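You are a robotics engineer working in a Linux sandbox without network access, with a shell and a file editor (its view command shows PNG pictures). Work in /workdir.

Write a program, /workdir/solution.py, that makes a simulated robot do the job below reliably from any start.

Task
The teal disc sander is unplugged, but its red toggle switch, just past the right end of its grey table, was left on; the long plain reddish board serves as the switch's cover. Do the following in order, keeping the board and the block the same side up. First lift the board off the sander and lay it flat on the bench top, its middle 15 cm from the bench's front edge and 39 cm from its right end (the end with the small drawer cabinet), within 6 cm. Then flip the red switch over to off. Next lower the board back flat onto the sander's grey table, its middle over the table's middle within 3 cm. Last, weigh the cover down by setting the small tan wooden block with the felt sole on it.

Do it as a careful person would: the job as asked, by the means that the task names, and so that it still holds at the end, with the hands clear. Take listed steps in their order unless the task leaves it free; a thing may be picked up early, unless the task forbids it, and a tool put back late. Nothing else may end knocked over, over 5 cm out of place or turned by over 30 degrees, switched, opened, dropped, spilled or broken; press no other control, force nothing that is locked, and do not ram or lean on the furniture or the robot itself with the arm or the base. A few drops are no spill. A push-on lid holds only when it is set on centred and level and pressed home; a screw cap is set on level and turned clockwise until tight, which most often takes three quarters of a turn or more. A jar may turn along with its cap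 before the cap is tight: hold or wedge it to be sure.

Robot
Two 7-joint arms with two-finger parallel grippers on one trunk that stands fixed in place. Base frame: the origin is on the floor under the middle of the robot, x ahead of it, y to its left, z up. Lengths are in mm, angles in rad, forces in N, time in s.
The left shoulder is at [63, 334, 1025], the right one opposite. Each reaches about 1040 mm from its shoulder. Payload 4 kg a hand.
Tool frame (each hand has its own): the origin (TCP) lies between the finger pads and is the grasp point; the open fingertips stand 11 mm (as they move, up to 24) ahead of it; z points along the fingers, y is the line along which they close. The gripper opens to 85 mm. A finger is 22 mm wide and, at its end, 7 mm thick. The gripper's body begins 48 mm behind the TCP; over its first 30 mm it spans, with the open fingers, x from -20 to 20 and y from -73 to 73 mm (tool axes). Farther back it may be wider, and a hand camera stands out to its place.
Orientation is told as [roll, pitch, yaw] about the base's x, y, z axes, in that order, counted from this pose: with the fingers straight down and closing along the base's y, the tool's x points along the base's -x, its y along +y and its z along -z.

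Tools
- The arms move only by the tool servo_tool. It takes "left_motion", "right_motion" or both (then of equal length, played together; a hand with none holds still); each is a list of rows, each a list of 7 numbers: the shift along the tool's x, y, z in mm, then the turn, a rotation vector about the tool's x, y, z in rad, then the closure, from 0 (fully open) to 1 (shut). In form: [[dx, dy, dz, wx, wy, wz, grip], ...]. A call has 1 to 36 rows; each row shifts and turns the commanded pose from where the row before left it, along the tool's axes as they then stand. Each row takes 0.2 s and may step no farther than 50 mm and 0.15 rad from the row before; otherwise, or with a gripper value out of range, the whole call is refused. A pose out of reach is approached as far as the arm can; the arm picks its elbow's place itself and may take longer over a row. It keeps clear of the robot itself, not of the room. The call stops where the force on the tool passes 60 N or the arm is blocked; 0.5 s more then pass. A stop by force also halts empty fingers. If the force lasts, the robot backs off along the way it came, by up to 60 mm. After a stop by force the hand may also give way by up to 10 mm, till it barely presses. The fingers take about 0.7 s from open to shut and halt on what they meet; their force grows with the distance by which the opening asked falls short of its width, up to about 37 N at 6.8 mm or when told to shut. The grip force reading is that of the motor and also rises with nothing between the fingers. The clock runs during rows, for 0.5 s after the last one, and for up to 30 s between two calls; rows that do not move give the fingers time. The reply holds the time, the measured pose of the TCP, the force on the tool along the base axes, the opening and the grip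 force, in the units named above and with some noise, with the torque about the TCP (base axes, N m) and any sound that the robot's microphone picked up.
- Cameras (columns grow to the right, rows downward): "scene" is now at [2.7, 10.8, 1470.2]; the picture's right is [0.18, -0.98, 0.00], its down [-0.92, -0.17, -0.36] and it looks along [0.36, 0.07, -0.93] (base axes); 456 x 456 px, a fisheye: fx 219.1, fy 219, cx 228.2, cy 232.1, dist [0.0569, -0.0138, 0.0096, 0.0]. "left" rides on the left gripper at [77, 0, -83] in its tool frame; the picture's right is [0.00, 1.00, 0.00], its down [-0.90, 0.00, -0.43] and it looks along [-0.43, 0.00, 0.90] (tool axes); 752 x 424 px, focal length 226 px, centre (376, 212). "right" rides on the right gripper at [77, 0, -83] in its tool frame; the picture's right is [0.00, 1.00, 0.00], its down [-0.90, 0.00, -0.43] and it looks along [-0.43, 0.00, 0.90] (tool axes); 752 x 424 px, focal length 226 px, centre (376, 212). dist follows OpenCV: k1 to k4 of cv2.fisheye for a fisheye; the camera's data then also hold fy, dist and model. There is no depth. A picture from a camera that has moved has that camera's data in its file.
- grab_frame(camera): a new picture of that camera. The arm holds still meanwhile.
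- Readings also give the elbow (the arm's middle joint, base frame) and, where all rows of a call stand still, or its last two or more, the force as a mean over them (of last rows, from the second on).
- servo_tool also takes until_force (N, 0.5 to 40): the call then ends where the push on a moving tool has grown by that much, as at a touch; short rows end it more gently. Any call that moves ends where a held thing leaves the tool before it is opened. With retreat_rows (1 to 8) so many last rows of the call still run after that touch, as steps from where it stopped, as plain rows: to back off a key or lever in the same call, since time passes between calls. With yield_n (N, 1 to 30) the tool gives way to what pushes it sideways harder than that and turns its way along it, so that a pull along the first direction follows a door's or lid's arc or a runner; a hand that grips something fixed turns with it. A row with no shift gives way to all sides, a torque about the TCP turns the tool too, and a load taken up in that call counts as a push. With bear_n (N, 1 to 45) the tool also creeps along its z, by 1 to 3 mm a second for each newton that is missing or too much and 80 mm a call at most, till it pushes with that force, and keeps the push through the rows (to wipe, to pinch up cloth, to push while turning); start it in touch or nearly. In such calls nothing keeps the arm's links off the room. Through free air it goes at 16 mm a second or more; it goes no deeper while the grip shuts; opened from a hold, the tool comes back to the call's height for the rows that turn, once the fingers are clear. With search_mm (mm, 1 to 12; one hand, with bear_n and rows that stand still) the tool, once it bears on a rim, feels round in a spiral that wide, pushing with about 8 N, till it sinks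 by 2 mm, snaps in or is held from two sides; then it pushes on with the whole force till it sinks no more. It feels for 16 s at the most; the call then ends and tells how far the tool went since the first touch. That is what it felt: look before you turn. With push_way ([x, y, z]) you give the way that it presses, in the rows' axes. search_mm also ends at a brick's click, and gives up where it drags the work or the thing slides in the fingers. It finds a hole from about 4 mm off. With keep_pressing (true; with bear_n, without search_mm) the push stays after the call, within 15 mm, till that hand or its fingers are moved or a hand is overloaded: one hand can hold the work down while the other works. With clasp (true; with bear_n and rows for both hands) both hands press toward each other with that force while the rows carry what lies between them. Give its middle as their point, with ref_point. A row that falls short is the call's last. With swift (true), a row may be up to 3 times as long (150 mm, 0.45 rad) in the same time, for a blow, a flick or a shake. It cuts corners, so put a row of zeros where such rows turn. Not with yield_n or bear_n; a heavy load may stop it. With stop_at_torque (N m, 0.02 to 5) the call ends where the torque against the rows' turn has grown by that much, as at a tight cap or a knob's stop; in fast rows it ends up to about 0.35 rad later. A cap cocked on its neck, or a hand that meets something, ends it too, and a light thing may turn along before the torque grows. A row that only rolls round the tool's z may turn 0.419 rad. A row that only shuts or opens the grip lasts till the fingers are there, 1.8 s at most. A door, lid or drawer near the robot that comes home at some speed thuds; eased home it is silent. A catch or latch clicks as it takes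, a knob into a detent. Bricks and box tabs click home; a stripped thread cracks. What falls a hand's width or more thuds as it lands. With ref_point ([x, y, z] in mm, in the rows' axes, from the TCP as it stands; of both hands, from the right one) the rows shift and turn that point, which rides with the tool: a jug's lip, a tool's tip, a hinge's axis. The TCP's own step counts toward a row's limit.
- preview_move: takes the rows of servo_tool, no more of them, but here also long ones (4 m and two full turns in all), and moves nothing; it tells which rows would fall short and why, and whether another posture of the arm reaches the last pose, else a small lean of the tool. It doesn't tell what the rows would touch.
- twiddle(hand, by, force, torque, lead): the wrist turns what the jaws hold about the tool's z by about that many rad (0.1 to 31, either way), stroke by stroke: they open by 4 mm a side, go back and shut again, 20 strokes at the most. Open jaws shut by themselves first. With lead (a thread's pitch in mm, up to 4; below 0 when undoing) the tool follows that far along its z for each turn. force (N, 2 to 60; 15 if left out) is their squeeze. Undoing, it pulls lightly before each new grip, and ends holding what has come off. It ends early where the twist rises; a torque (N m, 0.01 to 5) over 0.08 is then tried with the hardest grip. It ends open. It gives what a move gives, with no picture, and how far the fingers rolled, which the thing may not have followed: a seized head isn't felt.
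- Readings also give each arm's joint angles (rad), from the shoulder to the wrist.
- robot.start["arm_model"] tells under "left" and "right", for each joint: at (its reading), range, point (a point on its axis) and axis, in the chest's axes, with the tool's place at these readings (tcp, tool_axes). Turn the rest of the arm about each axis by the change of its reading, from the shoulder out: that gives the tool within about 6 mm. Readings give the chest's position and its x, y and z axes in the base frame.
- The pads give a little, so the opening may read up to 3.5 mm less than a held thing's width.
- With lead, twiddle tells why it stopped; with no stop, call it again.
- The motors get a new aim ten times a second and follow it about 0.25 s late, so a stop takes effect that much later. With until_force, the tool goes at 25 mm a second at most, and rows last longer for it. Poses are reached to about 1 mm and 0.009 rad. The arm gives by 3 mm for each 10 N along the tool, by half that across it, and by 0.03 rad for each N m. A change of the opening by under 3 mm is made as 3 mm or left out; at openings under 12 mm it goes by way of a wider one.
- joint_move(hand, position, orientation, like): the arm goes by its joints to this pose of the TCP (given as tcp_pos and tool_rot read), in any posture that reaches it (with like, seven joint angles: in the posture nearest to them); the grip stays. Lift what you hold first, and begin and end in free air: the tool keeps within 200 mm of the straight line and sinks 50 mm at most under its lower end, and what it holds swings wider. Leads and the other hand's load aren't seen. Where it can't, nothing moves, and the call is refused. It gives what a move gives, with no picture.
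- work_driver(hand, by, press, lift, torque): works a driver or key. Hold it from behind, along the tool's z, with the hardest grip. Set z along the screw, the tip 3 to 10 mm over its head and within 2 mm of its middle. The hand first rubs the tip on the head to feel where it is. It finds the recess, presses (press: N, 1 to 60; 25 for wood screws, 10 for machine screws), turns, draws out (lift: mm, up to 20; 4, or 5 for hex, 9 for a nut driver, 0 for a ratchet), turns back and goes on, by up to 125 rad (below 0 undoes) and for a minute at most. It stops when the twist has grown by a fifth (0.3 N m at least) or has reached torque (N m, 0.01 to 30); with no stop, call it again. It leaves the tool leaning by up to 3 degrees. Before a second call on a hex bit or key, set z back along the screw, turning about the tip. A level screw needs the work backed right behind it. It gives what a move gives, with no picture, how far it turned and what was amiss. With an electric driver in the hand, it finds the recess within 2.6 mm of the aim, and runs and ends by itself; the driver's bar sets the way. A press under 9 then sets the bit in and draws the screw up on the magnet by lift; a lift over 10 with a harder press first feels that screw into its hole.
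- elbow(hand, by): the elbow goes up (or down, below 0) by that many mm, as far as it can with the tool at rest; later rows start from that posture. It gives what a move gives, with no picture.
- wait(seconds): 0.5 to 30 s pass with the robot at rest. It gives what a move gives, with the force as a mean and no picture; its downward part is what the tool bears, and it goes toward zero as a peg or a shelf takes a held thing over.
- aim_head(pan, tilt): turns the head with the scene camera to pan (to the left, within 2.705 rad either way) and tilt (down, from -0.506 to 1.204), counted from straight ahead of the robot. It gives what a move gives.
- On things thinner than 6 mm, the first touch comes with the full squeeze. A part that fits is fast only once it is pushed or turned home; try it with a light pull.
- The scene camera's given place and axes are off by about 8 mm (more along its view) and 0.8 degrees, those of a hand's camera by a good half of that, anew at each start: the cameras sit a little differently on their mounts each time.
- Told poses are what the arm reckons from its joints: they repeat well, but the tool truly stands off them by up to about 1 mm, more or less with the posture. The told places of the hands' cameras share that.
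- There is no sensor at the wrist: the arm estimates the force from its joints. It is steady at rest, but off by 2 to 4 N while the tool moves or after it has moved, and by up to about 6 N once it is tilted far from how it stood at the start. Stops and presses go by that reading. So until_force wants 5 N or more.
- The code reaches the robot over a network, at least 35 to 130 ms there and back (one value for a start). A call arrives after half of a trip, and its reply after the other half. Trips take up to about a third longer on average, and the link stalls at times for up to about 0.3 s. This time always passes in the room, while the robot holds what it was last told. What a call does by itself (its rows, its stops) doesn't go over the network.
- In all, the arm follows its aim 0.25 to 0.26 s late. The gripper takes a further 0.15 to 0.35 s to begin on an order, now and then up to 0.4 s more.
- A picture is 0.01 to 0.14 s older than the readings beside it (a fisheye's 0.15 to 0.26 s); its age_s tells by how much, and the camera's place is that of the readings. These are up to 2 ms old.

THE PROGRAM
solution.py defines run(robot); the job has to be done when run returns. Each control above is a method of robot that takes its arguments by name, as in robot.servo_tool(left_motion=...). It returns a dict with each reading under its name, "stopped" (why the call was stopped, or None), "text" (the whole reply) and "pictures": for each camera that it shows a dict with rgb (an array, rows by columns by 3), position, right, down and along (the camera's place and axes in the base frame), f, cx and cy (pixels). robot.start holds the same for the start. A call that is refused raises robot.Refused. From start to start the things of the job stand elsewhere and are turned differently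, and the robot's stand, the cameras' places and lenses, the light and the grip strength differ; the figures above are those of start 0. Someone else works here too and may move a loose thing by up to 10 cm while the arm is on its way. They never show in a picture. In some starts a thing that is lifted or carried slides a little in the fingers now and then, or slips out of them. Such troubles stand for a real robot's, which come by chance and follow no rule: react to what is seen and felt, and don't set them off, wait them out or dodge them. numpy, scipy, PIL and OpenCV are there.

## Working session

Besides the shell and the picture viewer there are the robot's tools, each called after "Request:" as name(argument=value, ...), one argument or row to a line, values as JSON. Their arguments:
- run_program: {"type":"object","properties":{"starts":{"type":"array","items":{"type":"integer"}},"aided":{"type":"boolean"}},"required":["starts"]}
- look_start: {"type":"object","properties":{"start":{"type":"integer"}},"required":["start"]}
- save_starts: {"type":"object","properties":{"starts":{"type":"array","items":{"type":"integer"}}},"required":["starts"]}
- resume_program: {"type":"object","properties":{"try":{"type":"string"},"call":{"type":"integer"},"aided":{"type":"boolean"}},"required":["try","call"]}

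Start 0 reads:
clock: 0.0
left_tcp_pos: [350.6, 137.1, 1191.6]
left_tool_rot: [0.0, 0.0, 0.0]
left_wrist_force: [0.0, 0.0, 0.0]
left_moment: [0.0, 0.0, 0.0]
left_grip_width: 85.2
left_grip_force: 0.0
left_joint angles: [0.6, 0.094, 0.021, 1.293, -0.002, 1.754, 2.56]
left_elbow: [96.1, 312.0, 1444.0]
right_tcp_pos: [312.5, -209.2, 1239.1]
right_tool_rot: [0.0, -0.002, 0.0]
right_wrist_force: [0.0, 0.0, 0.0]
right_moment: [0.0, 0.0, 0.0]
right_grip_width: 85.2
right_grip_force: 0.0
right_joint angles: [1.855, -0.202, 1.101, 1.302, 0.192, 1.925, 2.445]
right_elbow: [91.0, -403.1, 1438.0]
chest position: [-0.1, 0.1, 1024.8]
chest axes: [[1.0, 0.0, 0.0], [0.0, 1.0, 0.0], [0.0, 0.0, 1.0]]
head pan, tilt: [0.182, 1.201]
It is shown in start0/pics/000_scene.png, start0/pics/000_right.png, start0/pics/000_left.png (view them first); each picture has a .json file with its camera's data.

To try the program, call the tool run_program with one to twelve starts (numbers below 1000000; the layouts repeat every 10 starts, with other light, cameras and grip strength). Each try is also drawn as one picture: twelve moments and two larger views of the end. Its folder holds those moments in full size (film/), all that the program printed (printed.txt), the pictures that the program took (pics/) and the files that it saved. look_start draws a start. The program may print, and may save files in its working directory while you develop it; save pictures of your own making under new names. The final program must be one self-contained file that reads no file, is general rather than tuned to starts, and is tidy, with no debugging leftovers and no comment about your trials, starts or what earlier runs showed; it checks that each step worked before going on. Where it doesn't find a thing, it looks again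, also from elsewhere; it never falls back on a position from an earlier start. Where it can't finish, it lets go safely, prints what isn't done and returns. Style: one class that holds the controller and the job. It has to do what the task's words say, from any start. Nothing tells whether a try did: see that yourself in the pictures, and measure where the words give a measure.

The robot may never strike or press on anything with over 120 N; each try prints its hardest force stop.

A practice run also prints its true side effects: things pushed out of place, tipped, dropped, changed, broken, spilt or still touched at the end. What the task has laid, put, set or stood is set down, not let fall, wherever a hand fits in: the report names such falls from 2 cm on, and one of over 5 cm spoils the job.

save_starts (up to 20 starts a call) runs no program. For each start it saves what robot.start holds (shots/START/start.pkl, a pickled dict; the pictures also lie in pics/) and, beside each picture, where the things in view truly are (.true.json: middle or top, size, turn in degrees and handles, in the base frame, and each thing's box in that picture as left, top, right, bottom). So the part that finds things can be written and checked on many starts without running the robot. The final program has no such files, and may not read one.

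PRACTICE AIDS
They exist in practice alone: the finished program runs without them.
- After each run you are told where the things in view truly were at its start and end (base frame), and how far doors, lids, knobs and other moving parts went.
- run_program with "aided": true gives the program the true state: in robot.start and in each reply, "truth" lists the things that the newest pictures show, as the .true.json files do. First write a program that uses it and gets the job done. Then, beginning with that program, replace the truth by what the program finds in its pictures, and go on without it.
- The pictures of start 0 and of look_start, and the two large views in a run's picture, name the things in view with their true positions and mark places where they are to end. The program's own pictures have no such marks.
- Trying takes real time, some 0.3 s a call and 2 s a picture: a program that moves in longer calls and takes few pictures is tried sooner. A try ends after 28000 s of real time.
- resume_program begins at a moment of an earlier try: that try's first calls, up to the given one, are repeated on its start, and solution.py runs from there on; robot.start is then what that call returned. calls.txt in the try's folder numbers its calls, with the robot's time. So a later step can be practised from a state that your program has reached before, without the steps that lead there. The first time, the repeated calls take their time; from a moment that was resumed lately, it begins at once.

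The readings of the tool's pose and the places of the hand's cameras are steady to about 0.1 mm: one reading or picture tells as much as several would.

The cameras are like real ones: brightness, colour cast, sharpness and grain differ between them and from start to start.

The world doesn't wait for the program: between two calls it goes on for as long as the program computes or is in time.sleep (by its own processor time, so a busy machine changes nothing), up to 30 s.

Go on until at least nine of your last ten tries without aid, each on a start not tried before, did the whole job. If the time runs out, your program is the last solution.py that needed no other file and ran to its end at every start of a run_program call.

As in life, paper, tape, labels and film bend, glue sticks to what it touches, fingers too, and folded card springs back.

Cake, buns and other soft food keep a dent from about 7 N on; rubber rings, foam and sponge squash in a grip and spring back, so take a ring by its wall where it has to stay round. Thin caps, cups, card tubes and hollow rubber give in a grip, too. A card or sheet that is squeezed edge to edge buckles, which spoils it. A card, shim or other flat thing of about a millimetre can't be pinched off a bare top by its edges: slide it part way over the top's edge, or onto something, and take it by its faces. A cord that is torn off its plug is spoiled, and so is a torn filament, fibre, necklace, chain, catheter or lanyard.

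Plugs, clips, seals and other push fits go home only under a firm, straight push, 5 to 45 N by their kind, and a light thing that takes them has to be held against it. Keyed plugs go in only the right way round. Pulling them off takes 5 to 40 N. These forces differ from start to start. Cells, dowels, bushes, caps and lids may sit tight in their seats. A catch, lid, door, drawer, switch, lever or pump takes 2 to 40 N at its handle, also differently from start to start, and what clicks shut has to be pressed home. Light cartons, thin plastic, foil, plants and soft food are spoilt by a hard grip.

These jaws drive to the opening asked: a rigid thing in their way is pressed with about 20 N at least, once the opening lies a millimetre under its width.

```bash
cd /workdir; ls -laR . | head -50; cat start0/pics/*.json; nproc; python3 -V; pip list 2>/dev/null | head -50
```

```text
.:
total 16
drwxr-xr-x  4 agent agent 4096 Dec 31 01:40 .
drwxr-xr-x 22 root  root  4096 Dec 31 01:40 ..
drwxr-xr-x  2 agent agent 4096 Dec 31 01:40 pics
drwxr-xr-x  3 agent agent 4096 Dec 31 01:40 start0

./pics:
total 8
drwxr-xr-x 2 agent agent 4096 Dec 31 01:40 .
drwxr-xr-x 4 agent agent 4096 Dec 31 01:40 ..

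./start0:
total 12
drwxr-xr-x 3 agent agent 4096 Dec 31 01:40 .
drwxr-xr-x 4 agent agent 4096 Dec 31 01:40 ..
drwxr-xr-x 2 agent agent 4096 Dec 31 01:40 pics

./start0/pics:
total 1092
drwxr-xr-x 2 agent agent   4096 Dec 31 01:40 .
drwxr-xr-x 3 agent agent   4096 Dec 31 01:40 ..
-rw-r--r-- 1 agent agent    193 Jan  1  1970 000_left.json
-rw-r--r-- 1 agent agent 413915 Jan  1  1970 000_left.png
-rw-r--r-- 1 agent agent    192 Jan  1  1970 000_right.json
-rw-r--r-- 1 agent agent 384626 Jan  1  1970 000_right.png
-rw-r--r-- 1 agent agent    265 Jan  1  1970 000_scene.json
-rw-r--r-- 1 agent agent 291687 Jan  1  1970 000_scene.png
{"position": [274.0, 136.6, 1274.7], "right": [-0.0018, 1.0, 0.0014], "down": [0.9032, 0.0011, 0.4291], "along": [0.4291, 0.0021, -0.9032], "f": 225.9, "cx": 376.0, "cy": 212.0, "age_s": 0.051}{"position": [235.6, -210.5, 1322.0], "right": [-0.001, 1.0, 0.0017], "down": [0.9026, 0.0002, 0.4304], "along": [0.4304, 0.0019, -0.9026], "f": 225.9, "cx": 376.0, "cy": 212.0, "age_s": 0.04}{"position": [2.7, 10.8, 1470.2], "right": [0.1812, -0.9835, 0.0], "down": [-0.9166, -0.1688, -0.3624], "along": [0.3564, 0.0656, -0.932], "f": 219.1, "cx": 228.2, "cy": 232.1, "fy": 219.0, "dist": [0.0569, -0.0138, 0.0096, 0.0], "model": "fisheye", "age_s": 0.184}2
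Python 3.13.15
```

View /workdir/start0/pics/000_scene.png

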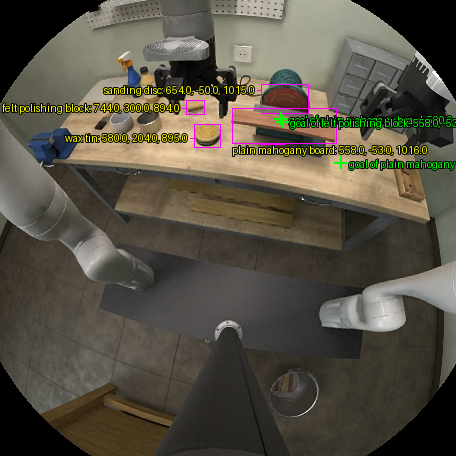

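View /workdir/start0/pics/000_right.png

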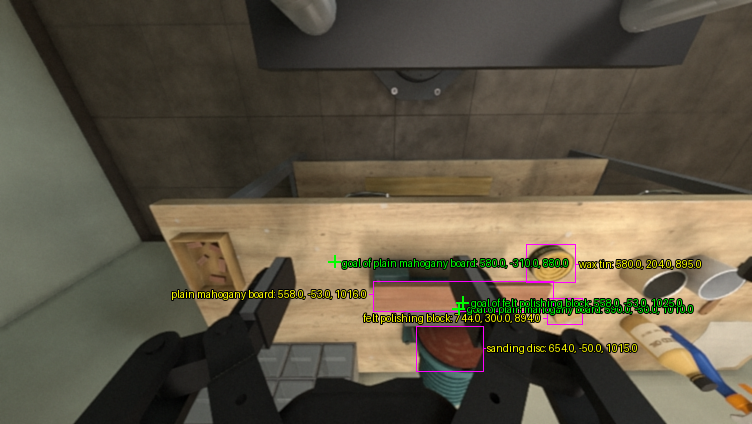

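View /workdir/start0/pics/000_left.png

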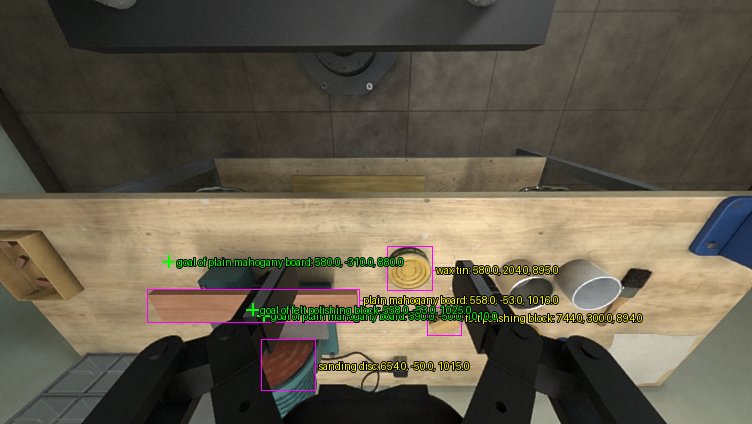

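Request:
save_starts(
  starts=[0,1,2,3,4,5,6,7,8,9,10,11,12,13,14,15,16,17,18,19],
)

```text
shots/0: start.pkl, pics/000_scene.true.json, pics/000_right.true.json, pics/000_left.true.json
shots/1: start.pkl, pics/000_scene.true.json, pics/000_right.true.json, pics/000_left.true.json
shots/2: start.pkl, pics/000_scene.true.json, pics/000_right.true.json, pics/000_left.true.json
shots/3: start.pkl, pics/000_scene.true.json, pics/000_right.true.json, pics/000_left.true.json
shots/4: start.pkl, pics/000_scene.true.json, pics/000_right.true.json, pics/000_left.true.json
shots/5: start.pkl, pics/000_scene.true.json, pics/000_right.true.json, pics/000_left.true.json
shots/6: start.pkl, pics/000_scene.true.json, pics/000_right.true.json, pics/000_left.true.json
shots/7: start.pkl, pics/000_scene.true.json, pics/000_right.true.json, pics/000_left.true.json
shots/8: start.pkl, pics/000_scene.true.json, pics/000_right.true.json, pics/000_left.true.json
shots/9: start.pkl, pics/000_scene.true.json, pics/000_right.true.json, pics/000_left.true.json
shots/10: start.pkl, pics/000_scene.true.json, pics/000_right.true.json, pics/000_left.true.json
shots/11: start.pkl, pics/000_scene.true.json, pics/000_right.true.json, pics/000_left.true.json
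shots/12: start.pkl, pics/000_scene.true.json, pics/000_right.true.json, pics/000_left.true.json
shots/13: start.pkl, pics/000_scene.true.json, pics/000_right.true.json, pics/000_left.true.json
shots/14: start.pkl, pics/000_scene.true.json, pics/000_right.true.json, pics/000_left.true.json
shots/15: start.pkl, pics/000_scene.true.json, pics/000_right.true.json, pics/000_left.true.json
shots/16: start.pkl, pics/000_scene.true.json, pics/000_right.true.json, pics/000_left.true.json
shots/17: start.pkl, pics/000_scene.true.json, pics/000_right.true.json, pics/000_left.true.json
shots/18: start.pkl, pics/000_scene.true.json, pics/000_right.true.json, pics/000_left.true.json
shots/19: start.pkl, pics/000_scene.true.json, pics/000_right.true.json, pics/000_left.true.json
```

Request:
look_start(
  start=1,
)

```text
clock: 0.0
left_tcp_pos: [371.6, -60.5, 1191.9]
left_tool_rot: [-0.002, 0.0, 0.002]
left_wrist_force: [0.0, 0.0, 0.0]
left_moment: [0.0, 0.0, 0.0]
left_grip_width: 85.3
left_grip_force: 0.0
left_joint angles: [0.894, 0.506, -0.002, 0.71, 0.0, 1.923, 2.244]
left_elbow: [192.1, 174.1, 1392.9]
right_tcp_pos: [318.7, -440.5, 1191.6]
right_tool_rot: [0.0, 0.0, -0.002]
right_wrist_force: [0.0, 0.0, 0.0]
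right_moment: [0.0, 0.0, 0.0]
right_grip_width: 85.3
right_grip_force: 0.0
right_joint angles: [-0.618, -0.063, -0.188, 1.452, -0.012, 1.752, -2.716]
right_elbow: [34.1, -318.1, 1445.0]
chest position: [-0.1, -0.1, 1024.8]
chest axes: [[1.0, 0.0004, 0.0], [-0.0004, 1.0, 0.0], [0.0, 0.0, 1.0]]
head pan, tilt: [-0.819, 0.321]
pictures: runs/002_start1/pics/000_scene.png, runs/002_start1/pics/000_right.png, runs/002_start1/pics/000_left.png
```

```bash
cd /workdir; cat shots/0/pics/*.true.json; echo; python3 -c "
import pickle
s=pickle.load(open('shots/0/start.pkl','rb'))
for k,v in s.items():
    if k=='pictures':
        for c,p in v.items(): print(c,{a:(b if a!='rgb' else b.shape) for a,b in p.items()})
    else: print(k,repr(v))
"; ls shots/0/pics
```

```text
{"time_s": 0.0, "things": [{"name": "plain mahogany board", "centre": [558.0, -53.0, 1016.0], "size": [60.0, 320.0, 12.0], "yaw": 0.0, "tilt": 0, "foot_top_z": [1010.0, 1022.0], "box": [147, 289, 359, 322]}, {"name": "sander table", "top": [590.0, -50.0, 1010.0], "size": [100.0, 190.0], "yaw": 0.0}, {"name": "felt polishing block", "centre": [744.0, 300.0, 894.0], "size": [65.0, 45.0, 28.0], "yaw": -60.0, "tilt": 0, "foot_top_z": [880.0, 908.0], "box": [427, 307, 461, 335]}, {"name": "wax tin", "centre": [580.0, 204.0, 895.0], "size": [90.0, 90.0, 30.0], "yaw": -90.0, "tilt": 0, "foot_top_z": [880.0, 909.0], "box": [387, 246, 432, 290]}, {"name": "sanding disc", "centre": [654.0, -50.0, 1015.0], "moves": "turns", "axis": [-1.0, 0.0, 0.0], "pivot": [650.0, -50.0, 1015.0], "now": 0.0, "shut_open": [0.0, 360.0], "box": [261, 339, 315, 390]}]}{"time_s": 0.0, "things": [{"name": "plain mahogany board", "centre": [558.0, -53.0, 1016.0], "size": [60.0, 320.0, 12.0], "yaw": 0.0, "tilt": 0, "foot_top_z": [1010.0, 1022.0],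 "box": [373, 281, 553, 311]}, {"name": "sander table", "top": [590.0, -50.0, 1010.0], "size": [100.0, 190.0], "yaw": 0.0}, {"name": "felt polishing block", "centre": [744.0, 300.0, 894.0], "size": [65.0, 45.0, 28.0], "yaw": -60.0, "tilt": 0, "foot_top_z": [880.0, 908.0], "box": [547, 298, 582, 324]}, {"name": "wax tin", "centre": [580.0, 204.0, 895.0], "size": [90.0, 90.0, 30.0], "yaw": -90.0, "tilt": 0, "foot_top_z": [880.0, 909.0], "box": [526, 244, 575, 282]}, {"name": "sanding disc", "centre": [654.0, -50.0, 1015.0], "moves": "turns", "axis": [-1.0, 0.0, 0.0], "pivot": [650.0, -50.0, 1015.0], "now": 0.0, "shut_open": [0.0, 360.0], "box": [416, 326, 483, 371]}]}{"time_s": 0.0, "things": [{"name": "plain mahogany board", "centre": [558.0, -53.0, 1016.0], "size": [60.0, 320.0, 12.0], "yaw": 0.0, "tilt": 0, "foot_top_z": [1010.0, 1022.0], "box": [232, 108, 336, 143]}, {"name": "sander table", "top": [590.0, -50.0, 1010.0], "size": [100.0, 190.0], "yaw": 0.0}, {"name": "felt polishing block", "centre": [744.0, 300.0, 894.0], "size": [65.0, 45.0, 28.0], "yaw": -60.0, "tilt": 0, "foot_top_z": [880.0, 908.0], "box": [186, 100, 204, 114]}, {"name": "wax tin", "centre": [580.0, 204.0, 895.0], "size": [90.0, 90.0, 30.0], "yaw": -90.0, "tilt": 0, "foot_top_z": [880.0, 909.0], "box": [194, 124, 220, 147]}, {"name": "sanding disc", "centre": [654.0, -50.0, 1015.0], "moves": "turns", "axis": [-1.0, 0.0, 0.0], "pivot": [650.0, -50.0, 1015.0], "now": 0.0, "shut_open": [0.0, 360.0], "box": [261, 84, 308, 113]}]}
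stopped None
text 'clock: 0.0\nleft_tcp_pos: [350.6, 137.1, 1191.6]\nleft_tool_rot: [0.0, 0.0, 0.0]\nleft_wrist_force: [0.0, 0.0, 0.0]\nleft_moment: [0.0, 0.0, 0.0]\nleft_grip_width: 85.2\nleft_grip_force: 0.0\nleft_joint angles: [0.6, 0.094, 0.021, 1.293, -0.002, 1.754, 2.56]\nleft_elbow: [96.1, 312.0, 1444.0]\nright_tcp_pos: [312.5, -209.2, 1239.1]\nright_tool_rot: [0.0, -0.002, 0.0]\nright_wrist_force: [0.0, 0.0, 0.0]\nright_moment: [0.0, 0.0, 0.0]\nright_grip_width: 85.2\nright_grip_force: 0.0\nright_joint angles: [1.855, -0.202, 1.101, 1.302, 0.192, 1.925, 2.445]\nright_elbow: [91.0, -403.1, 1438.0]\nchest position: [-0.1, 0.1, 1024.8]\nchest axes: [[1.0, 0.0, 0.0], [0.0, 1.0, 0.0], [0.0, 0.0, 1.0]]\nhead pan, tilt: [0.182, 1.201]'
clock 0.0
left_tcp_pos [350.6, 137.1, 1191.6]
left_tool_rot [0.0, 0.0, 0.0]
left_wrist_force [0.0, 0.0, 0.0]
left_moment [0.0, 0.0, 0.0]
left_grip_width 85.2
left_grip_force 0.0
left_joint angles [0.6, 0.094, 0.021, 1.293, -0.002, 1.754, 2.56]
left_elbow [96.1, 312.0, 1444.0]
right_tcp_pos [312.5, -209.2, 1239.1]
right_tool_rot [0.0, -0.002, 0.0]
right_wrist_force [0.0, 0.0, 0.0]
right_moment [0.0, 0.0, 0.0]
right_grip_width 85.2
right_grip_force 0.0
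right_joint angles [1.855, -0.202, 1.101, 1.302, 0.192, 1.925, 2.445]
right_elbow [91.0, -403.1, 1438.0]
chest position [-0.1, 0.1, 1024.8]
chest axes [[1.0, 0.0, 0.0], [0.0, 1.0, 0.0], [0.0, 0.0, 1.0]]
head pan, tilt [0.182, 1.201]
scene {'position': array([   2.7,   10.8, 1470.2]), 'right': array([ 0.1812, -0.9835,  0.    ]), 'down': array([-0.9166, -0.1688, -0.3624]), 'along': array([ 0.3564,  0.0656, -0.932 ]), 'f': 219.1, 'cx': 228.2, 'cy': 232.1, 'fy': 219.0, 'dist': array([ 0.0569, -0.0138,  0.0096,  0.    ]), 'model': 'fisheye', 'age_s': 0.184, 'rgb': (456, 456, 3)}
right {'position': array([ 235.6, -210.5, 1322. ]), 'right': array([-0.001 ,  1.    ,  0.0017]), 'down': array([9.026e-01, 2.000e-04, 4.304e-01]), 'along': array([ 0.4304,  0.0019, -0.9026]), 'f': 225.9, 'cx': 376.0, 'cy': 212.0, 'age_s': 0.04, 'rgb': (424, 752, 3)}
left {'position': array([ 274. ,  136.6, 1274.7]), 'right': array([-0.0018,  1.    ,  0.0014]), 'down': array([0.9032, 0.0011, 0.4291]), 'along': array([ 0.4291,  0.0021, -0.9032]), 'f': 225.9, 'cx': 376.0, 'cy': 212.0, 'age_s': 0.051, 'rgb': (424, 752, 3)}
arm_model {'left': {'at': [0.60092, 0.09372, 0.02164, 1.29364, -0.00227, 1.7544, 2.5611], 'range': [[-3.05433, 3.05433], [-2.19911, 2.19911], [-3.05433, 3.05433], [0.03491, 2.53073], [-3.05433, 3.05433], [-2.04204, 2.04204], [-3.05433, 3.05433]], 'point': [[60.0, 330.0, -128.4], [63.0, 334.4, 0.0], [82.9, 328.6, 209.5], [95.6, 312.1, 418.9], [263.6, 194.5, 456.9], [350.6, 137.3, 476.2], [350.5, 137.2, 308.8]], 'axis': [[0.0, 0.0, -1.0], [0.5654, 0.8248, 0.0], [0.0772, -0.0529, 0.9956], [0.5474, 0.8368, 0.002], [0.8226, -0.5386, 0.1824], [0.5478, 0.8366, -0.0002], [-0.0003, 0.0, -1.0]], 'slides': [False, False, False, False, False, False, False], 'tcp': [350.4, 137.2, 166.7], 'tool_axes':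 [[-1.0, -0.0007, 0.0003], [-0.0007, 1.0, 0.0], [-0.0003, 0.0, -1.0]]}, 'right': {'at': [1.85546, -0.20193, 1.10043, 1.30202, 0.19216, 1.9251, 2.44538], 'range': [[-3.05433, 3.05433], [-2.19911, 2.19911], [-3.05433, 3.05433], [0.03491, 2.53073], [-3.05433, 3.05433], [-2.04204, 2.04204], [-3.05433, 3.05433]], 'point': [[60.0, -330.0, -128.4], [65.2, -328.5, 0.0], [83.1, -367.2, 206.1], [90.6, -403.1, 413.4], [236.3, -273.3, 487.0], [312.4, -209.5, 523.8], [312.4, -209.3, 356.4]], 'axis': [[0.0, 0.0, 1.0], [-0.9597, -0.2809, 0.0], [-0.0563, 0.1925, -0.9797], [-0.6803, 0.7108, 0.1787], [-0.7195, -0.6011, -0.3478], [-0.6411, 0.7675, -0.0003], [-0.0009, -0.0004, 1.0]], 'slides': [False, False, False, False, False, False, False], 'tcp': [312.6, -209.3, 214.3], 'tool_axes': [[-1.0, 0.0003, -0.0009], [0.0003, 1.0, 0.0004], [0.0009, 0.0004, -1.0]]}}
000_left.json
000_left.png
000_left.true.json
000_right.json
000_right.png
000_right.true.json
000_scene.json
000_scene.png
000_scene.true.json
```

```bash
cd /workdir; cat > tab.py <<'E'
import pickle,json,glob
for i in range(20):
    s=pickle.load(open(f'shots/{i}/start.pkl','rb'))
    print(i,s['left_tcp_pos'],s['left_tool_rot'],s['right_tcp_pos'],s['right_tool_rot'],s['head pan, tilt'] if 'head pan, tilt' in s else None, s['chest position'])
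    seen={}
    for f in glob.glob(f'shots/{i}/pics/*.true.json'):
        d=json.load(open(f))
        for t in (d if isinstance(d,list) else d.get('things',d)):
            seen[t['name']]={k:v for k,v in t.items() if k not in('box','name')}
    for k in sorted(seen): print('   ',k,seen[k])
E
python3 tab.py
```

```text
0 [350.6, 137.1, 1191.6] [0.0, 0.0, 0.0] [312.5, -209.2, 1239.1] [0.0, -0.002, 0.0] [0.182, 1.201] [-0.1, 0.1, 1024.8]
    felt polishing block {'centre': [744.0, 300.0, 894.0], 'size': [65.0, 45.0, 28.0], 'yaw': -60.0, 'tilt': 0, 'foot_top_z': [880.0, 908.0]}
    plain mahogany board {'centre': [558.0, -53.0, 1016.0], 'size': [60.0, 320.0, 12.0], 'yaw': 0.0, 'tilt': 0, 'foot_top_z': [1010.0, 1022.0]}
    sander table {'top': [590.0, -50.0, 1010.0], 'size': [100.0, 190.0], 'yaw': 0.0}
    sanding disc {'centre': [654.0, -50.0, 1015.0], 'moves': 'turns', 'axis': [-1.0, 0.0, 0.0], 'pivot': [650.0, -50.0, 1015.0], 'now': 0.0, 'shut_open': [0.0, 360.0]}
    wax tin {'centre': [580.0, 204.0, 895.0], 'size': [90.0, 90.0, 30.0], 'yaw': -90.0, 'tilt': 0, 'foot_top_z': [880.0, 909.0]}
1 [371.6, -60.5, 1191.9] [-0.002, 0.0, 0.002] [318.7, -440.5, 1191.6] [0.0, 0.0, -0.002] [-0.819, 0.321] [-0.1, -0.1, 1024.8]
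    felt polishing block {'centre': [656.0, -279.0, 894.0], 'size': [65.0, 45.0, 28.0], 'yaw': 134.0, 'tilt': 0, 'foot_top_z': [880.0, 908.0]}
    oil pot {'centre': [680.0, -182.0, 910.0], 'size': [90.0, 88.0, 60.0], 'yaw': -45.0, 'tilt': 0, 'foot_top_z': [880.0, 940.0]}
    plain mahogany board {'centre': [326.0, -544.0, 1016.0], 'size': [60.0, 320.0, 12.0], 'yaw': -45.0, 'tilt': 0, 'foot_top_z': [1010.0, 1022.0]}
    sander table {'top': [311.0, -523.0, 1010.0], 'size': [100.0, 190.0], 'yaw': -45.0}
    sanding disc {'centre': [357.0, -569.0, 1015.0], 'moves': 'turns', 'axis': [-0.71, 0.71, 0.0], 'pivot': [354.0, -566.0, 1015.0], 'now': 0.0, 'shut_open': [0.0, 360.0]}
    side bench top {'top': [473.0, -571.0, 880.0], 'size': [1448.0, 608.0], 'yaw': -135.0}
    wax tin {'centre': [489.0, -331.0, 895.0], 'size': [90.0, 90.0, 30.0], 'yaw': -135.0, 'tilt': 0, 'foot_top_z': [880.0, 909.0]}
2 [459.3, -25.6, 1192.1] [-0.002, -0.002, 0.001] [336.2, -427.1, 1191.5] [0.0, 0.0, 0.0] [-0.658, 0.923] [-0.1, -0.1, 1024.8]
    felt polishing block {'centre': [462.0, -184.0, 894.0], 'size': [65.0, 45.0, 28.0], 'yaw': -178.0, 'tilt': 0, 'foot_top_z': [880.0, 908.0]}
    oil pot {'centre': [722.0, -140.0, 910.0], 'size': [90.0, 88.0, 60.0], 'yaw': -45.0, 'tilt': 0, 'foot_top_z': [880.0, 940.0]}
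    plain mahogany board {'centre': [359.0, -495.0, 1016.0], 'size': [60.0, 320.0, 12.0], 'yaw': -45.0, 'tilt': 0, 'foot_top_z': [1010.0, 1022.0]}
    sander table {'top': [347.0, -488.0, 1010.0], 'size': [100.0, 190.0], 'yaw': -45.0}
    sanding disc {'centre': [392.0, -533.0, 1015.0], 'moves': 'turns', 'axis': [-0.71, 0.71, 0.0], 'pivot': [389.0, -530.0, 1015.0], 'now': 0.0, 'shut_open': [0.0, 360.0]}
    side bench top {'top': [508.0, -536.0, 880.0], 'size': [1448.0, 608.0], 'yaw': -135.0}
    wax tin {'centre': [531.0, -289.0, 895.0], 'size': [90.0, 90.0, 30.0], 'yaw': -135.0, 'tilt': 0, 'foot_top_z': [880.0, 909.0]}
3 [305.2, 344.0, 1244.6] [-0.004, 0.0, -0.002] [370.4, 66.0, 1191.8] [0.002, 0.0, 0.0] [0.557, 1.134] [-0.1, 0.1, 1024.8]
    felt polishing block {'centre': [193.0, 605.0, 894.0], 'size': [65.0, 45.0, 28.0], 'yaw': -36.0, 'tilt': 0, 'foot_top_z': [880.0, 908.0]}
    plain mahogany board {'centre': [471.0, 331.0, 1016.0], 'size': [60.0, 320.0, 12.0], 'yaw': 45.0, 'tilt': 0, 'foot_top_z': [1010.0, 1022.0]}
    sander table {'top': [488.0, 346.0, 1010.0], 'size': [100.0, 190.0], 'yaw': 45.0}
    sanding disc {'centre': [534.0, 392.0, 1015.0], 'moves': 'turns', 'axis': [-0.71, -0.71, 0.0], 'pivot': [530.0, 389.0, 1015.0], 'now': 0.0, 'shut_open': [0.0, 360.0]}
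    side bench top {'top': [536.0, 508.0, 880.0], 'size': [1448.0, 608.0], 'yaw': -45.0}
    wax tin {'centre': [308.0, 512.0, 895.0], 'size': [90.0, 90.0, 30.0], 'yaw': -45.0, 'tilt': 0, 'foot_top_z': [880.0, 909.0]}
4 [360.4, 108.5, 1191.7] [0.0, 0.0, 0.0] [321.5, -195.5, 1191.3] [0.0, 0.002, 0.0] [-0.101, 1.119] [-0.1, -0.1, 1024.8]
    felt polishing block {'centre': [678.0, 368.0, 894.0], 'size': [65.0, 45.0, 28.0], 'yaw': -175.0, 'tilt': 0, 'foot_top_z': [880.0, 908.0]}
    plain mahogany board {'centre': [660.0, -49.0, 1016.0], 'size': [60.0, 320.0, 12.0], 'yaw': 0.0, 'tilt': 0, 'foot_top_z': [1010.0, 1022.0]}
    sander switch {'centre': [682.0, -172.0, 966.0], 'handles': [[684.0, -172.0, 972.0]], 'moves': 'turns', 'axis': [0.0, 1.0, 0.0], 'pivot': [670.0, -172.0, 940.0], 'now': 24.0, 'shut_open': [-24.0, 24.0]}
    sander table {'top': [640.0, -50.0, 1010.0], 'size': [100.0, 190.0], 'yaw': 0.0}
    sanding disc {'centre': [704.0, -50.0, 1015.0], 'moves': 'turns', 'axis': [-1.0, 0.0, 0.0], 'pivot': [700.0, -50.0, 1015.0], 'now': 0.0, 'shut_open': [0.0, 360.0]}
    side bench top {'top': [788.0, 30.0, 880.0], 'size': [1448.0, 608.0], 'yaw': -90.0}
    wax tin {'centre': [630.0, 225.0, 895.0], 'size': [90.0, 90.0, 30.0], 'yaw': -90.0, 'tilt': 0, 'foot_top_z': [880.0, 909.0]}
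5 [354.7, 124.8, 1221.2] [0.0, 0.0, 0.0] [323.2, -192.5, 1191.7] [0.0, 0.0, 0.0] [-0.054, 0.604] [-0.2, 0.1, 1024.8]
    felt polishing block {'centre': [705.0, 306.0, 894.0], 'size': [65.0, 45.0, 28.0], 'yaw': 34.0, 'tilt': 0, 'foot_top_z': [880.0, 908.0]}
    plain mahogany board {'centre': [596.0, -4.0, 1016.0], 'size': [60.0, 320.0, 12.0], 'yaw': 0.0, 'tilt': 0, 'foot_top_z': [1010.0, 1022.0]}
    sander switch {'centre': [632.0, -122.0, 966.0], 'handles': [[634.0, -122.0, 972.0]], 'moves': 'turns', 'axis': [0.0, 1.0, 0.0], 'pivot': [620.0, -122.0, 940.0], 'now': 24.0, 'shut_open': [-24.0, 24.0]}
    sander table {'top': [590.0, 0.0, 1010.0], 'size': [100.0, 190.0], 'yaw': 0.0}
    sanding disc {'centre': [654.0, 0.0, 1015.0], 'moves': 'turns', 'axis': [-1.0, 0.0, 0.0], 'pivot': [650.0, 0.0, 1015.0], 'now': 0.0, 'shut_open': [0.0, 360.0]}
    wax tin {'centre': [580.0, 274.0, 895.0], 'size': [90.0, 90.0, 30.0], 'yaw': -90.0, 'tilt': 0, 'foot_top_z': [880.0, 909.0]}
6 [348.5, 416.5, 1192.0] [0.0, 0.0, 0.002] [371.2, 59.2, 1191.8] [0.0, 0.0, 0.0] [0.846, 1.028] [-0.1, -0.1, 1024.9]
    felt polishing block {'centre': [384.0, 675.0, 894.0], 'size': [65.0, 45.0, 28.0], 'yaw': -103.0, 'tilt': 0, 'foot_top_z': [880.0, 908.0]}
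    plain mahogany board {'centre': [496.0, 349.0, 1016.0], 'size': [60.0, 320.0, 12.0], 'yaw': 45.0, 'tilt': 0, 'foot_top_z': [1010.0, 1022.0]}
    sander table {'top': [488.0, 346.0, 1010.0], 'size': [100.0, 190.0], 'yaw': 45.0}
    sanding disc {'centre': [534.0, 392.0, 1015.0], 'moves': 'turns', 'axis': [-0.71, -0.71, 0.0], 'pivot': [530.0, 389.0, 1015.0], 'now': 0.0, 'shut_open': [0.0, 360.0]}
    side bench top {'top': [536.0, 508.0, 880.0], 'size': [1448.0, 608.0], 'yaw': -45.0}
    wax tin {'centre': [289.0, 532.0, 895.0], 'size': [90.0, 90.0, 30.0], 'yaw': -45.0, 'tilt': 0, 'foot_top_z': [880.0, 909.0]}
7 [352.0, 134.5, 1230.9] [0.0, 0.0, 0.0] [323.4, -191.8, 1191.7] [0.0, 0.0, 0.002] [0.079, 0.6] [-0.0, 0.0, 1024.8]
    felt polishing block {'centre': [518.0, 386.0, 894.0], 'size': [65.0, 45.0, 28.0], 'yaw': -58.0, 'tilt': 0, 'foot_top_z': [880.0, 908.0]}
    plain mahogany board {'centre': [668.0, -50.0, 1016.0], 'size': [60.0, 320.0, 12.0], 'yaw': 0.0, 'tilt': 0, 'foot_top_z': [1010.0, 1022.0]}
    sander switch {'centre': [682.0, -172.0, 966.0], 'handles': [[684.0, -172.0, 972.0]], 'moves': 'turns', 'axis': [0.0, 1.0, 0.0], 'pivot': [670.0, -172.0, 940.0], 'now': 24.0, 'shut_open': [-24.0, 24.0]}
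    sander table {'top': [640.0, -50.0, 1010.0], 'size': [100.0, 190.0], 'yaw': 0.0}
    sanding disc {'centre': [704.0, -50.0, 1015.0], 'moves': 'turns', 'axis': [-1.0, 0.0, 0.0], 'pivot': [700.0, -50.0, 1015.0], 'now': 0.0, 'shut_open': [0.0, 360.0]}
    side bench top {'top': [788.0, 30.0, 880.0], 'size': [1448.0, 608.0], 'yaw': -90.0}
    wax tin {'centre': [591.0, 260.0, 895.0], 'size': [90.0, 90.0, 30.0], 'yaw': -90.0, 'tilt': 0, 'foot_top_z': [880.0, 909.0]}
8 [371.0, -64.0, 1192.1] [-0.002, 0.0, 0.0] [316.0, -442.9, 1191.8] [-0.002, -0.002, 0.0] [-0.756, 0.476] [0.0, 0.1, 1024.8]
    felt polishing block {'centre': [718.0, -400.0, 894.0], 'size': [65.0, 45.0, 28.0], 'yaw': -123.0, 'tilt': 0, 'foot_top_z': [880.0, 908.0]}
    oil pot {'centre': [682.0, -180.0, 910.0], 'size': [90.0, 88.0, 60.0], 'yaw': -45.0, 'tilt': 0, 'foot_top_z': [880.0, 940.0]}
    plain mahogany board {'centre': [332.0, -541.0, 1016.0], 'size': [60.0, 320.0, 12.0], 'yaw': -45.0, 'tilt': 0, 'foot_top_z': [1010.0, 1022.0]}
    sander table {'top': [311.0, -523.0, 1010.0], 'size': [100.0, 190.0], 'yaw': -45.0}
    sanding disc {'centre': [357.0, -569.0, 1015.0], 'moves': 'turns', 'axis': [-0.71, 0.71, 0.0], 'pivot': [354.0, -566.0, 1015.0], 'now': 0.0, 'shut_open': [0.0, 360.0]}
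    side bench top {'top': [472.0, -571.0, 880.0], 'size': [1448.0, 608.0], 'yaw': -135.0}
    wax tin {'centre': [491.0, -329.0, 895.0], 'size': [90.0, 90.0, 30.0], 'yaw': -135.0, 'tilt': 0, 'foot_top_z': [880.0, 909.0]}
9 [456.1, 56.7, 1192.2] [0.0, -0.002, 0.0] [328.6, -183.3, 1191.6] [0.0, 0.0, 0.0] [0.093, 1.143] [-0.1, -0.1, 1024.9]
    felt polishing block {'centre': [725.0, 181.0, 894.0], 'size': [65.0, 45.0, 28.0], 'yaw': 58.0, 'tilt': 0, 'foot_top_z': [880.0, 908.0]}
    plain mahogany board {'centre': [668.0, -102.0, 1016.0], 'size': [60.0, 320.0, 12.0], 'yaw': 0.0, 'tilt': 0, 'foot_top_z': [1010.0, 1022.0]}
    sander switch {'centre': [682.0, -222.0, 966.0], 'handles': [[684.0, -222.0, 972.0]], 'moves': 'turns', 'axis': [0.0, 1.0, 0.0], 'pivot': [670.0, -222.0, 940.0], 'now': 24.0, 'shut_open': [-24.0, 24.0]}
    sander table {'top': [640.0, -100.0, 1010.0], 'size': [100.0, 190.0], 'yaw': 0.0}
    sanding disc {'centre': [704.0, -100.0, 1015.0], 'moves': 'turns', 'axis': [-1.0, 0.0, 0.0], 'pivot': [700.0, -100.0, 1015.0], 'now': 0.0, 'shut_open': [0.0, 360.0]}
    wax tin {'centre': [630.0, 138.0, 895.0], 'size': [90.0, 90.0, 30.0], 'yaw': -90.0, 'tilt': 0, 'foot_top_z': [880.0, 909.0]}
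10 [360.6, 109.5, 1218.3] [0.0, -0.002, 0.001] [308.0, -215.7, 1240.5] [0.0, 0.0, 0.0] [-0.075, 0.853] [-0.0, 0.0, 1024.9]
    felt polishing block {'centre': [744.0, 300.0, 894.0], 'size': [65.0, 45.0, 28.0], 'yaw': -60.0, 'tilt': 0, 'foot_top_z': [880.0, 908.0]}
    plain mahogany board {'centre': [558.0, -53.0, 1016.0], 'size': [60.0, 320.0, 12.0], 'yaw': 0.0, 'tilt': 0, 'foot_top_z': [1010.0, 1022.0]}
    sander table {'top': [590.0, -50.0, 1010.0], 'size': [100.0, 190.0], 'yaw': 0.0}
    sanding disc {'centre': [654.0, -50.0, 1015.0], 'moves': 'turns', 'axis': [-1.0, 0.0, 0.0], 'pivot': [650.0, -50.0, 1015.0], 'now': 0.0, 'shut_open': [0.0, 360.0]}
    wax tin {'centre': [580.0, 204.0, 895.0], 'size': [90.0, 90.0, 30.0], 'yaw': -90.0, 'tilt': 0, 'foot_top_z': [880.0, 909.0]}
11 [374.0, -41.9, 1191.8] [0.0, 0.0, 0.002] [286.8, -359.5, 1243.2] [0.0, -0.002, 0.002] [-0.925, 0.794] [0.0, 0.0, 1024.8]
    felt polishing block {'centre': [655.0, -279.0, 894.0], 'size': [65.0, 45.0, 28.0], 'yaw': 134.0, 'tilt': 0, 'foot_top_z': [880.0, 908.0]}
    oil pot {'centre': [680.0, -182.0, 910.0], 'size': [90.0, 88.0, 60.0], 'yaw': -45.0, 'tilt': 0, 'foot_top_z': [880.0, 940.0]}
    plain mahogany board {'centre': [326.0, -544.0, 1016.0], 'size': [60.0, 320.0, 12.0], 'yaw': -45.0, 'tilt': 0, 'foot_top_z': [1010.0, 1022.0]}
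    sander table {'top': [311.0, -523.0, 1010.0], 'size': [100.0, 190.0], 'yaw': -45.0}
    sanding disc {'centre': [357.0, -569.0, 1015.0], 'moves': 'turns', 'axis': [-0.71, 0.71, 0.0], 'pivot': [354.0, -566.0, 1015.0], 'now': 0.0, 'shut_open': [0.0, 360.0]}
    side bench top {'top': [472.0, -571.0, 880.0], 'size': [1448.0, 608.0], 'yaw': -135.0}
    wax tin {'centre': [489.0, -331.0, 895.0], 'size': [90.0, 90.0, 30.0], 'yaw': -135.0, 'tilt': 0, 'foot_top_z': [880.0, 909.0]}
12 [369.0, -70.6, 1191.6] [0.002, 0.0, 0.0] [328.5, -433.2, 1215.6] [0.001, 0.002, -0.002] [-0.763, 0.611] [-0.1, -0.0, 1024.9]
    felt polishing block {'centre': [462.0, -185.0, 894.0], 'size': [65.0, 45.0, 28.0], 'yaw': -178.0, 'tilt': 0, 'foot_top_z': [880.0, 908.0]}
    plain mahogany board {'centre': [359.0, -495.0, 1016.0], 'size': [60.0, 320.0, 12.0], 'yaw': -45.0, 'tilt': 0, 'foot_top_z': [1010.0, 1022.0]}
    sander table {'top': [346.0, -488.0, 1010.0], 'size': [100.0, 190.0], 'yaw': -45.0}
    sanding disc {'centre': [392.0, -534.0, 1015.0], 'moves': 'turns', 'axis': [-0.71, 0.71, 0.0], 'pivot': [389.0, -530.0, 1015.0], 'now': 0.0, 'shut_open': [0.0, 360.0]}
    wax tin {'centre': [531.0, -289.0, 895.0], 'size': [90.0, 90.0, 30.0], 'yaw': -135.0, 'tilt': 0, 'foot_top_z': [880.0, 909.0]}
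13 [376.4, 392.3, 1191.7] [0.0, 0.0, 0.0] [459.2, 17.8, 1190.5] [-0.002, 0.0, 0.002] [0.651, 1.072] [-0.3, 0.0, 1024.9]
    felt polishing block {'centre': [193.0, 605.0, 894.0], 'size': [65.0, 45.0, 28.0], 'yaw': -36.0, 'tilt': 0, 'foot_top_z': [880.0, 908.0]}
    plain mahogany board {'centre': [471.0, 331.0, 1016.0], 'size': [60.0, 320.0, 12.0], 'yaw': 45.0, 'tilt': 0, 'foot_top_z': [1010.0, 1022.0]}
    sander table {'top': [488.0, 346.0, 1010.0], 'size': [100.0, 190.0], 'yaw': 45.0}
    sanding disc {'centre': [534.0, 392.0, 1015.0], 'moves': 'turns', 'axis': [-0.71, -0.71, 0.0], 'pivot': [530.0, 389.0, 1015.0], 'now': 0.0, 'shut_open': [0.0, 360.0]}
    side bench top {'top': [536.0, 508.0, 880.0], 'size': [1448.0, 608.0], 'yaw': -45.0}
    wax tin {'centre': [308.0, 512.0, 895.0], 'size': [90.0, 90.0, 30.0], 'yaw': -45.0, 'tilt': 0, 'foot_top_z': [880.0, 909.0]}
14 [362.0, 101.8, 1191.4] [0.0, 0.0, -0.002] [333.3, -174.2, 1191.7] [0.0, 0.0, 0.0] [-0.075, 0.604] [0.1, -0.1, 1024.6]
    felt polishing block {'centre': [678.0, 368.0, 894.0], 'size': [65.0, 45.0, 28.0], 'yaw': -175.0, 'tilt': 0, 'foot_top_z': [880.0, 908.0]}
    plain mahogany board {'centre': [660.0, -49.0, 1016.0], 'size': [60.0, 320.0, 12.0], 'yaw': 0.0, 'tilt': 0, 'foot_top_z': [1010.0, 1022.0]}
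    sander switch {'centre': [682.0, -172.0, 966.0], 'handles': [[684.0, -172.0, 972.0]], 'moves': 'turns', 'axis': [0.0, 1.0, 0.0], 'pivot': [670.0, -172.0, 940.0], 'now': 24.0, 'shut_open': [-24.0, 24.0]}
    sander table {'top': [640.0, -50.0, 1010.0], 'size': [100.0, 190.0], 'yaw': 0.0}
    sanding disc {'centre': [704.0, -50.0, 1015.0], 'moves': 'turns', 'axis': [-1.0, 0.0, 0.0], 'pivot': [700.0, -50.0, 1015.0], 'now': 0.0, 'shut_open': [0.0, 360.0]}
    side bench top {'top': [788.0, 30.0, 880.0], 'size': [1448.0, 608.0], 'yaw': -90.0}
    wax tin {'centre': [630.0, 225.0, 895.0], 'size': [90.0, 90.0, 30.0], 'yaw': -90.0, 'tilt': 0, 'foot_top_z': [880.0, 909.0]}
15 [347.7, 143.5, 1191.9] [0.0, -0.002, 0.0] [335.4, -170.7, 1191.8] [0.0, 0.0, 0.0] [0.257, 1.138] [0.0, -0.1, 1024.9]
    felt polishing block {'centre': [705.0, 306.0, 894.0], 'size': [65.0, 45.0, 28.0], 'yaw': 34.0, 'tilt': 0, 'foot_top_z': [880.0, 908.0]}
    plain mahogany board {'centre': [596.0, -4.0, 1016.0], 'size': [60.0, 320.0, 12.0], 'yaw': 0.0, 'tilt': 0, 'foot_top_z': [1010.0, 1022.0]}
    sander switch {'centre': [632.0, -122.0, 966.0], 'handles': [[634.0, -122.0, 972.0]], 'moves': 'turns', 'axis': [0.0, 1.0, 0.0], 'pivot': [620.0, -122.0, 940.0], 'now': 24.0, 'shut_open': [-24.0, 24.0]}
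    sander table {'top': [590.0, 0.0, 1010.0], 'size': [100.0, 190.0], 'yaw': 0.0}
    sanding disc {'centre': [654.0, 0.0, 1015.0], 'moves': 'turns', 'axis': [-1.0, 0.0, 0.0], 'pivot': [650.0, 0.0, 1015.0], 'now': 0.0, 'shut_open': [0.0, 360.0]}
    wax tin {'centre': [580.0, 274.0, 895.0], 'size': [90.0, 90.0, 30.0], 'yaw': -90.0, 'tilt': 0, 'foot_top_z': [880.0, 909.0]}
16 [303.4, 450.6, 1226.2] [0.0, 0.0, 0.0] [373.3, 46.0, 1191.8] [-0.001, -0.002, 0.0] [0.791, 0.901] [-0.0, -0.1, 1024.9]
    felt polishing block {'centre': [384.0, 675.0, 894.0], 'size': [65.0, 45.0, 28.0], 'yaw': -103.0, 'tilt': 0, 'foot_top_z': [880.0, 908.0]}
    plain mahogany board {'centre': [496.0, 349.0, 1016.0], 'size': [60.0, 320.0, 12.0], 'yaw': 45.0, 'tilt': 0, 'foot_top_z': [1010.0, 1022.0]}
    sander table {'top': [488.0, 346.0, 1010.0], 'size': [100.0, 190.0], 'yaw': 45.0}
    sanding disc {'centre': [534.0, 392.0, 1015.0], 'moves': 'turns', 'axis': [-0.71, -0.71, 0.0], 'pivot': [530.0, 389.0, 1015.0], 'now': 0.0, 'shut_open': [0.0, 360.0]}
    side bench top {'top': [536.0, 508.0, 880.0], 'size': [1448.0, 608.0], 'yaw': -45.0}
    wax tin {'centre': [289.0, 532.0, 895.0], 'size': [90.0, 90.0, 30.0], 'yaw': -45.0, 'tilt': 0, 'foot_top_z': [880.0, 909.0]}
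17 [367.0, 83.1, 1191.5] [0.0, 0.0, 0.0] [325.5, -188.8, 1236.9] [0.0, 0.0, 0.0] [0.044, 0.417] [0.1, 0.0, 1024.8]
    felt polishing block {'centre': [518.0, 386.0, 894.0], 'size': [65.0, 45.0, 28.0], 'yaw': -58.0, 'tilt': 0, 'foot_top_z': [880.0, 908.0]}
    plain mahogany board {'centre': [668.0, -50.0, 1016.0], 'size': [60.0, 320.0, 12.0], 'yaw': 0.0, 'tilt': 0, 'foot_top_z': [1010.0, 1022.0]}
    sander switch {'centre': [682.0, -172.0, 966.0], 'handles': [[684.0, -172.0, 972.0]], 'moves': 'turns', 'axis': [0.0, 1.0, 0.0], 'pivot': [670.0, -172.0, 940.0], 'now': 24.0, 'shut_open': [-24.0, 24.0]}
    sander table {'top': [640.0, -50.0, 1010.0], 'size': [100.0, 190.0], 'yaw': 0.0}
    sanding disc {'centre': [704.0, -50.0, 1015.0], 'moves': 'turns', 'axis': [-1.0, 0.0, 0.0], 'pivot': [700.0, -50.0, 1015.0], 'now': 0.0, 'shut_open': [0.0, 360.0]}
    wax tin {'centre': [591.0, 260.0, 895.0], 'size': [90.0, 90.0, 30.0], 'yaw': -90.0, 'tilt': 0, 'foot_top_z': [880.0, 909.0]}
18 [459.4, -22.0, 1191.2] [0.0, 0.0, 0.002] [374.0, -393.7, 1191.4] [0.002, 0.002, 0.004] [-0.808, 0.627] [-0.0, -0.0, 1024.8]
    felt polishing block {'centre': [719.0, -400.0, 894.0], 'size': [65.0, 45.0, 28.0], 'yaw': -123.0, 'tilt': 0, 'foot_top_z': [880.0, 908.0]}
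    mixing cup {'centre': [774.0, -88.0, 910.0], 'size': [90.0, 88.0, 60.0], 'yaw': -45.0, 'tilt': 0, 'foot_top_z': [880.0, 940.0]}
    oil pot {'centre': [682.0, -180.0, 910.0], 'size': [90.0, 88.0, 60.0], 'yaw': -45.0, 'tilt': 0, 'foot_top_z': [880.0, 940.0]}
    plain mahogany board {'centre': [332.0, -541.0, 1016.0], 'size': [60.0, 320.0, 12.0], 'yaw': -45.0, 'tilt': 0, 'foot_top_z': [1010.0, 1022.0]}
    sander table {'top': [311.0, -523.0, 1010.0], 'size': [100.0, 190.0], 'yaw': -45.0}
    sanding disc {'centre': [357.0, -569.0, 1015.0], 'moves': 'turns', 'axis': [-0.71, 0.71, 0.0], 'pivot': [354.0, -566.0, 1015.0], 'now': 0.0, 'shut_open': [0.0, 360.0]}
    side bench top {'top': [473.0, -571.0, 880.0], 'size': [1448.0, 608.0], 'yaw': -135.0}
    wax tin {'centre': [492.0, -329.0, 895.0], 'size': [90.0, 90.0, 30.0], 'yaw': -135.0, 'tilt': 0, 'foot_top_z': [880.0, 909.0]}
19 [362.3, 101.0, 1223.5] [0.0, 0.0, 0.0] [295.0, -233.5, 1257.1] [0.0, 0.0, 0.0] [0.012, 0.511] [-0.0, -0.1, 1025.0]
    felt polishing block {'centre': [725.0, 181.0, 894.0], 'size': [65.0, 45.0, 28.0], 'yaw': 58.0, 'tilt': 0, 'foot_top_z': [880.0, 908.0]}
    plain mahogany board {'centre': [668.0, -102.0, 1016.0], 'size': [60.0, 320.0, 12.0], 'yaw': 0.0, 'tilt': 0, 'foot_top_z': [1010.0, 1022.0]}
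    sander switch {'centre': [682.0, -222.0, 966.0], 'handles': [[684.0, -222.0, 972.0]], 'moves': 'turns', 'axis': [0.0, 1.0, 0.0], 'pivot': [670.0, -222.0, 940.0], 'now': 24.0, 'shut_open': [-24.0, 24.0]}
    sander table {'top': [640.0, -100.0, 1010.0], 'size': [100.0, 190.0], 'yaw': 0.0}
    sanding disc {'centre': [704.0, -100.0, 1015.0], 'moves': 'turns', 'axis': [-1.0, 0.0, 0.0], 'pivot': [700.0, -100.0, 1015.0], 'now': 0.0, 'shut_open': [0.0, 360.0]}
    side bench top {'top': [788.0, -20.0, 880.0], 'size': [1448.0, 608.0], 'yaw': -90.0}
    wax tin {'centre': [630.0, 138.0, 895.0], 'size': [90.0, 90.0, 30.0], 'yaw': -90.0, 'tilt': 0, 'foot_top_z': [880.0, 909.0]}
```

```bash
cd /workdir; cat > mont.py <<'E'
import pickle,sys,numpy as np,cv2
from PIL import Image
def mont(ims,cols):
    h=max(i.shape[0] for i in ims); w=max(i.shape[1] for i in ims)
    rows=(len(ims)+cols-1)//cols
    M=np.zeros((rows*h,cols*w,3),np.uint8)
    for k,i in enumerate(ims):
        M[(k//cols)*h:(k//cols)*h+i.shape[0],(k%cols)*w:(k%cols)*w+i.shape[1]]=i
    return M
if __name__=='__main__':
    S=[pickle.load(open(f'shots/{i}/start.pkl','rb')) for i in range(20)]
    Image.fromarray(mont([s['pictures']['scene']['rgb'] for s in S[:12]],4)).save('m_scene.png')
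    Image.fromarray(mont([s['pictures'][c]['rgb'] for s in S[1:5] for c in('left','right')],2)).save('m_h1.png')
E
python3 mont.py
```

```text
(no output)
```

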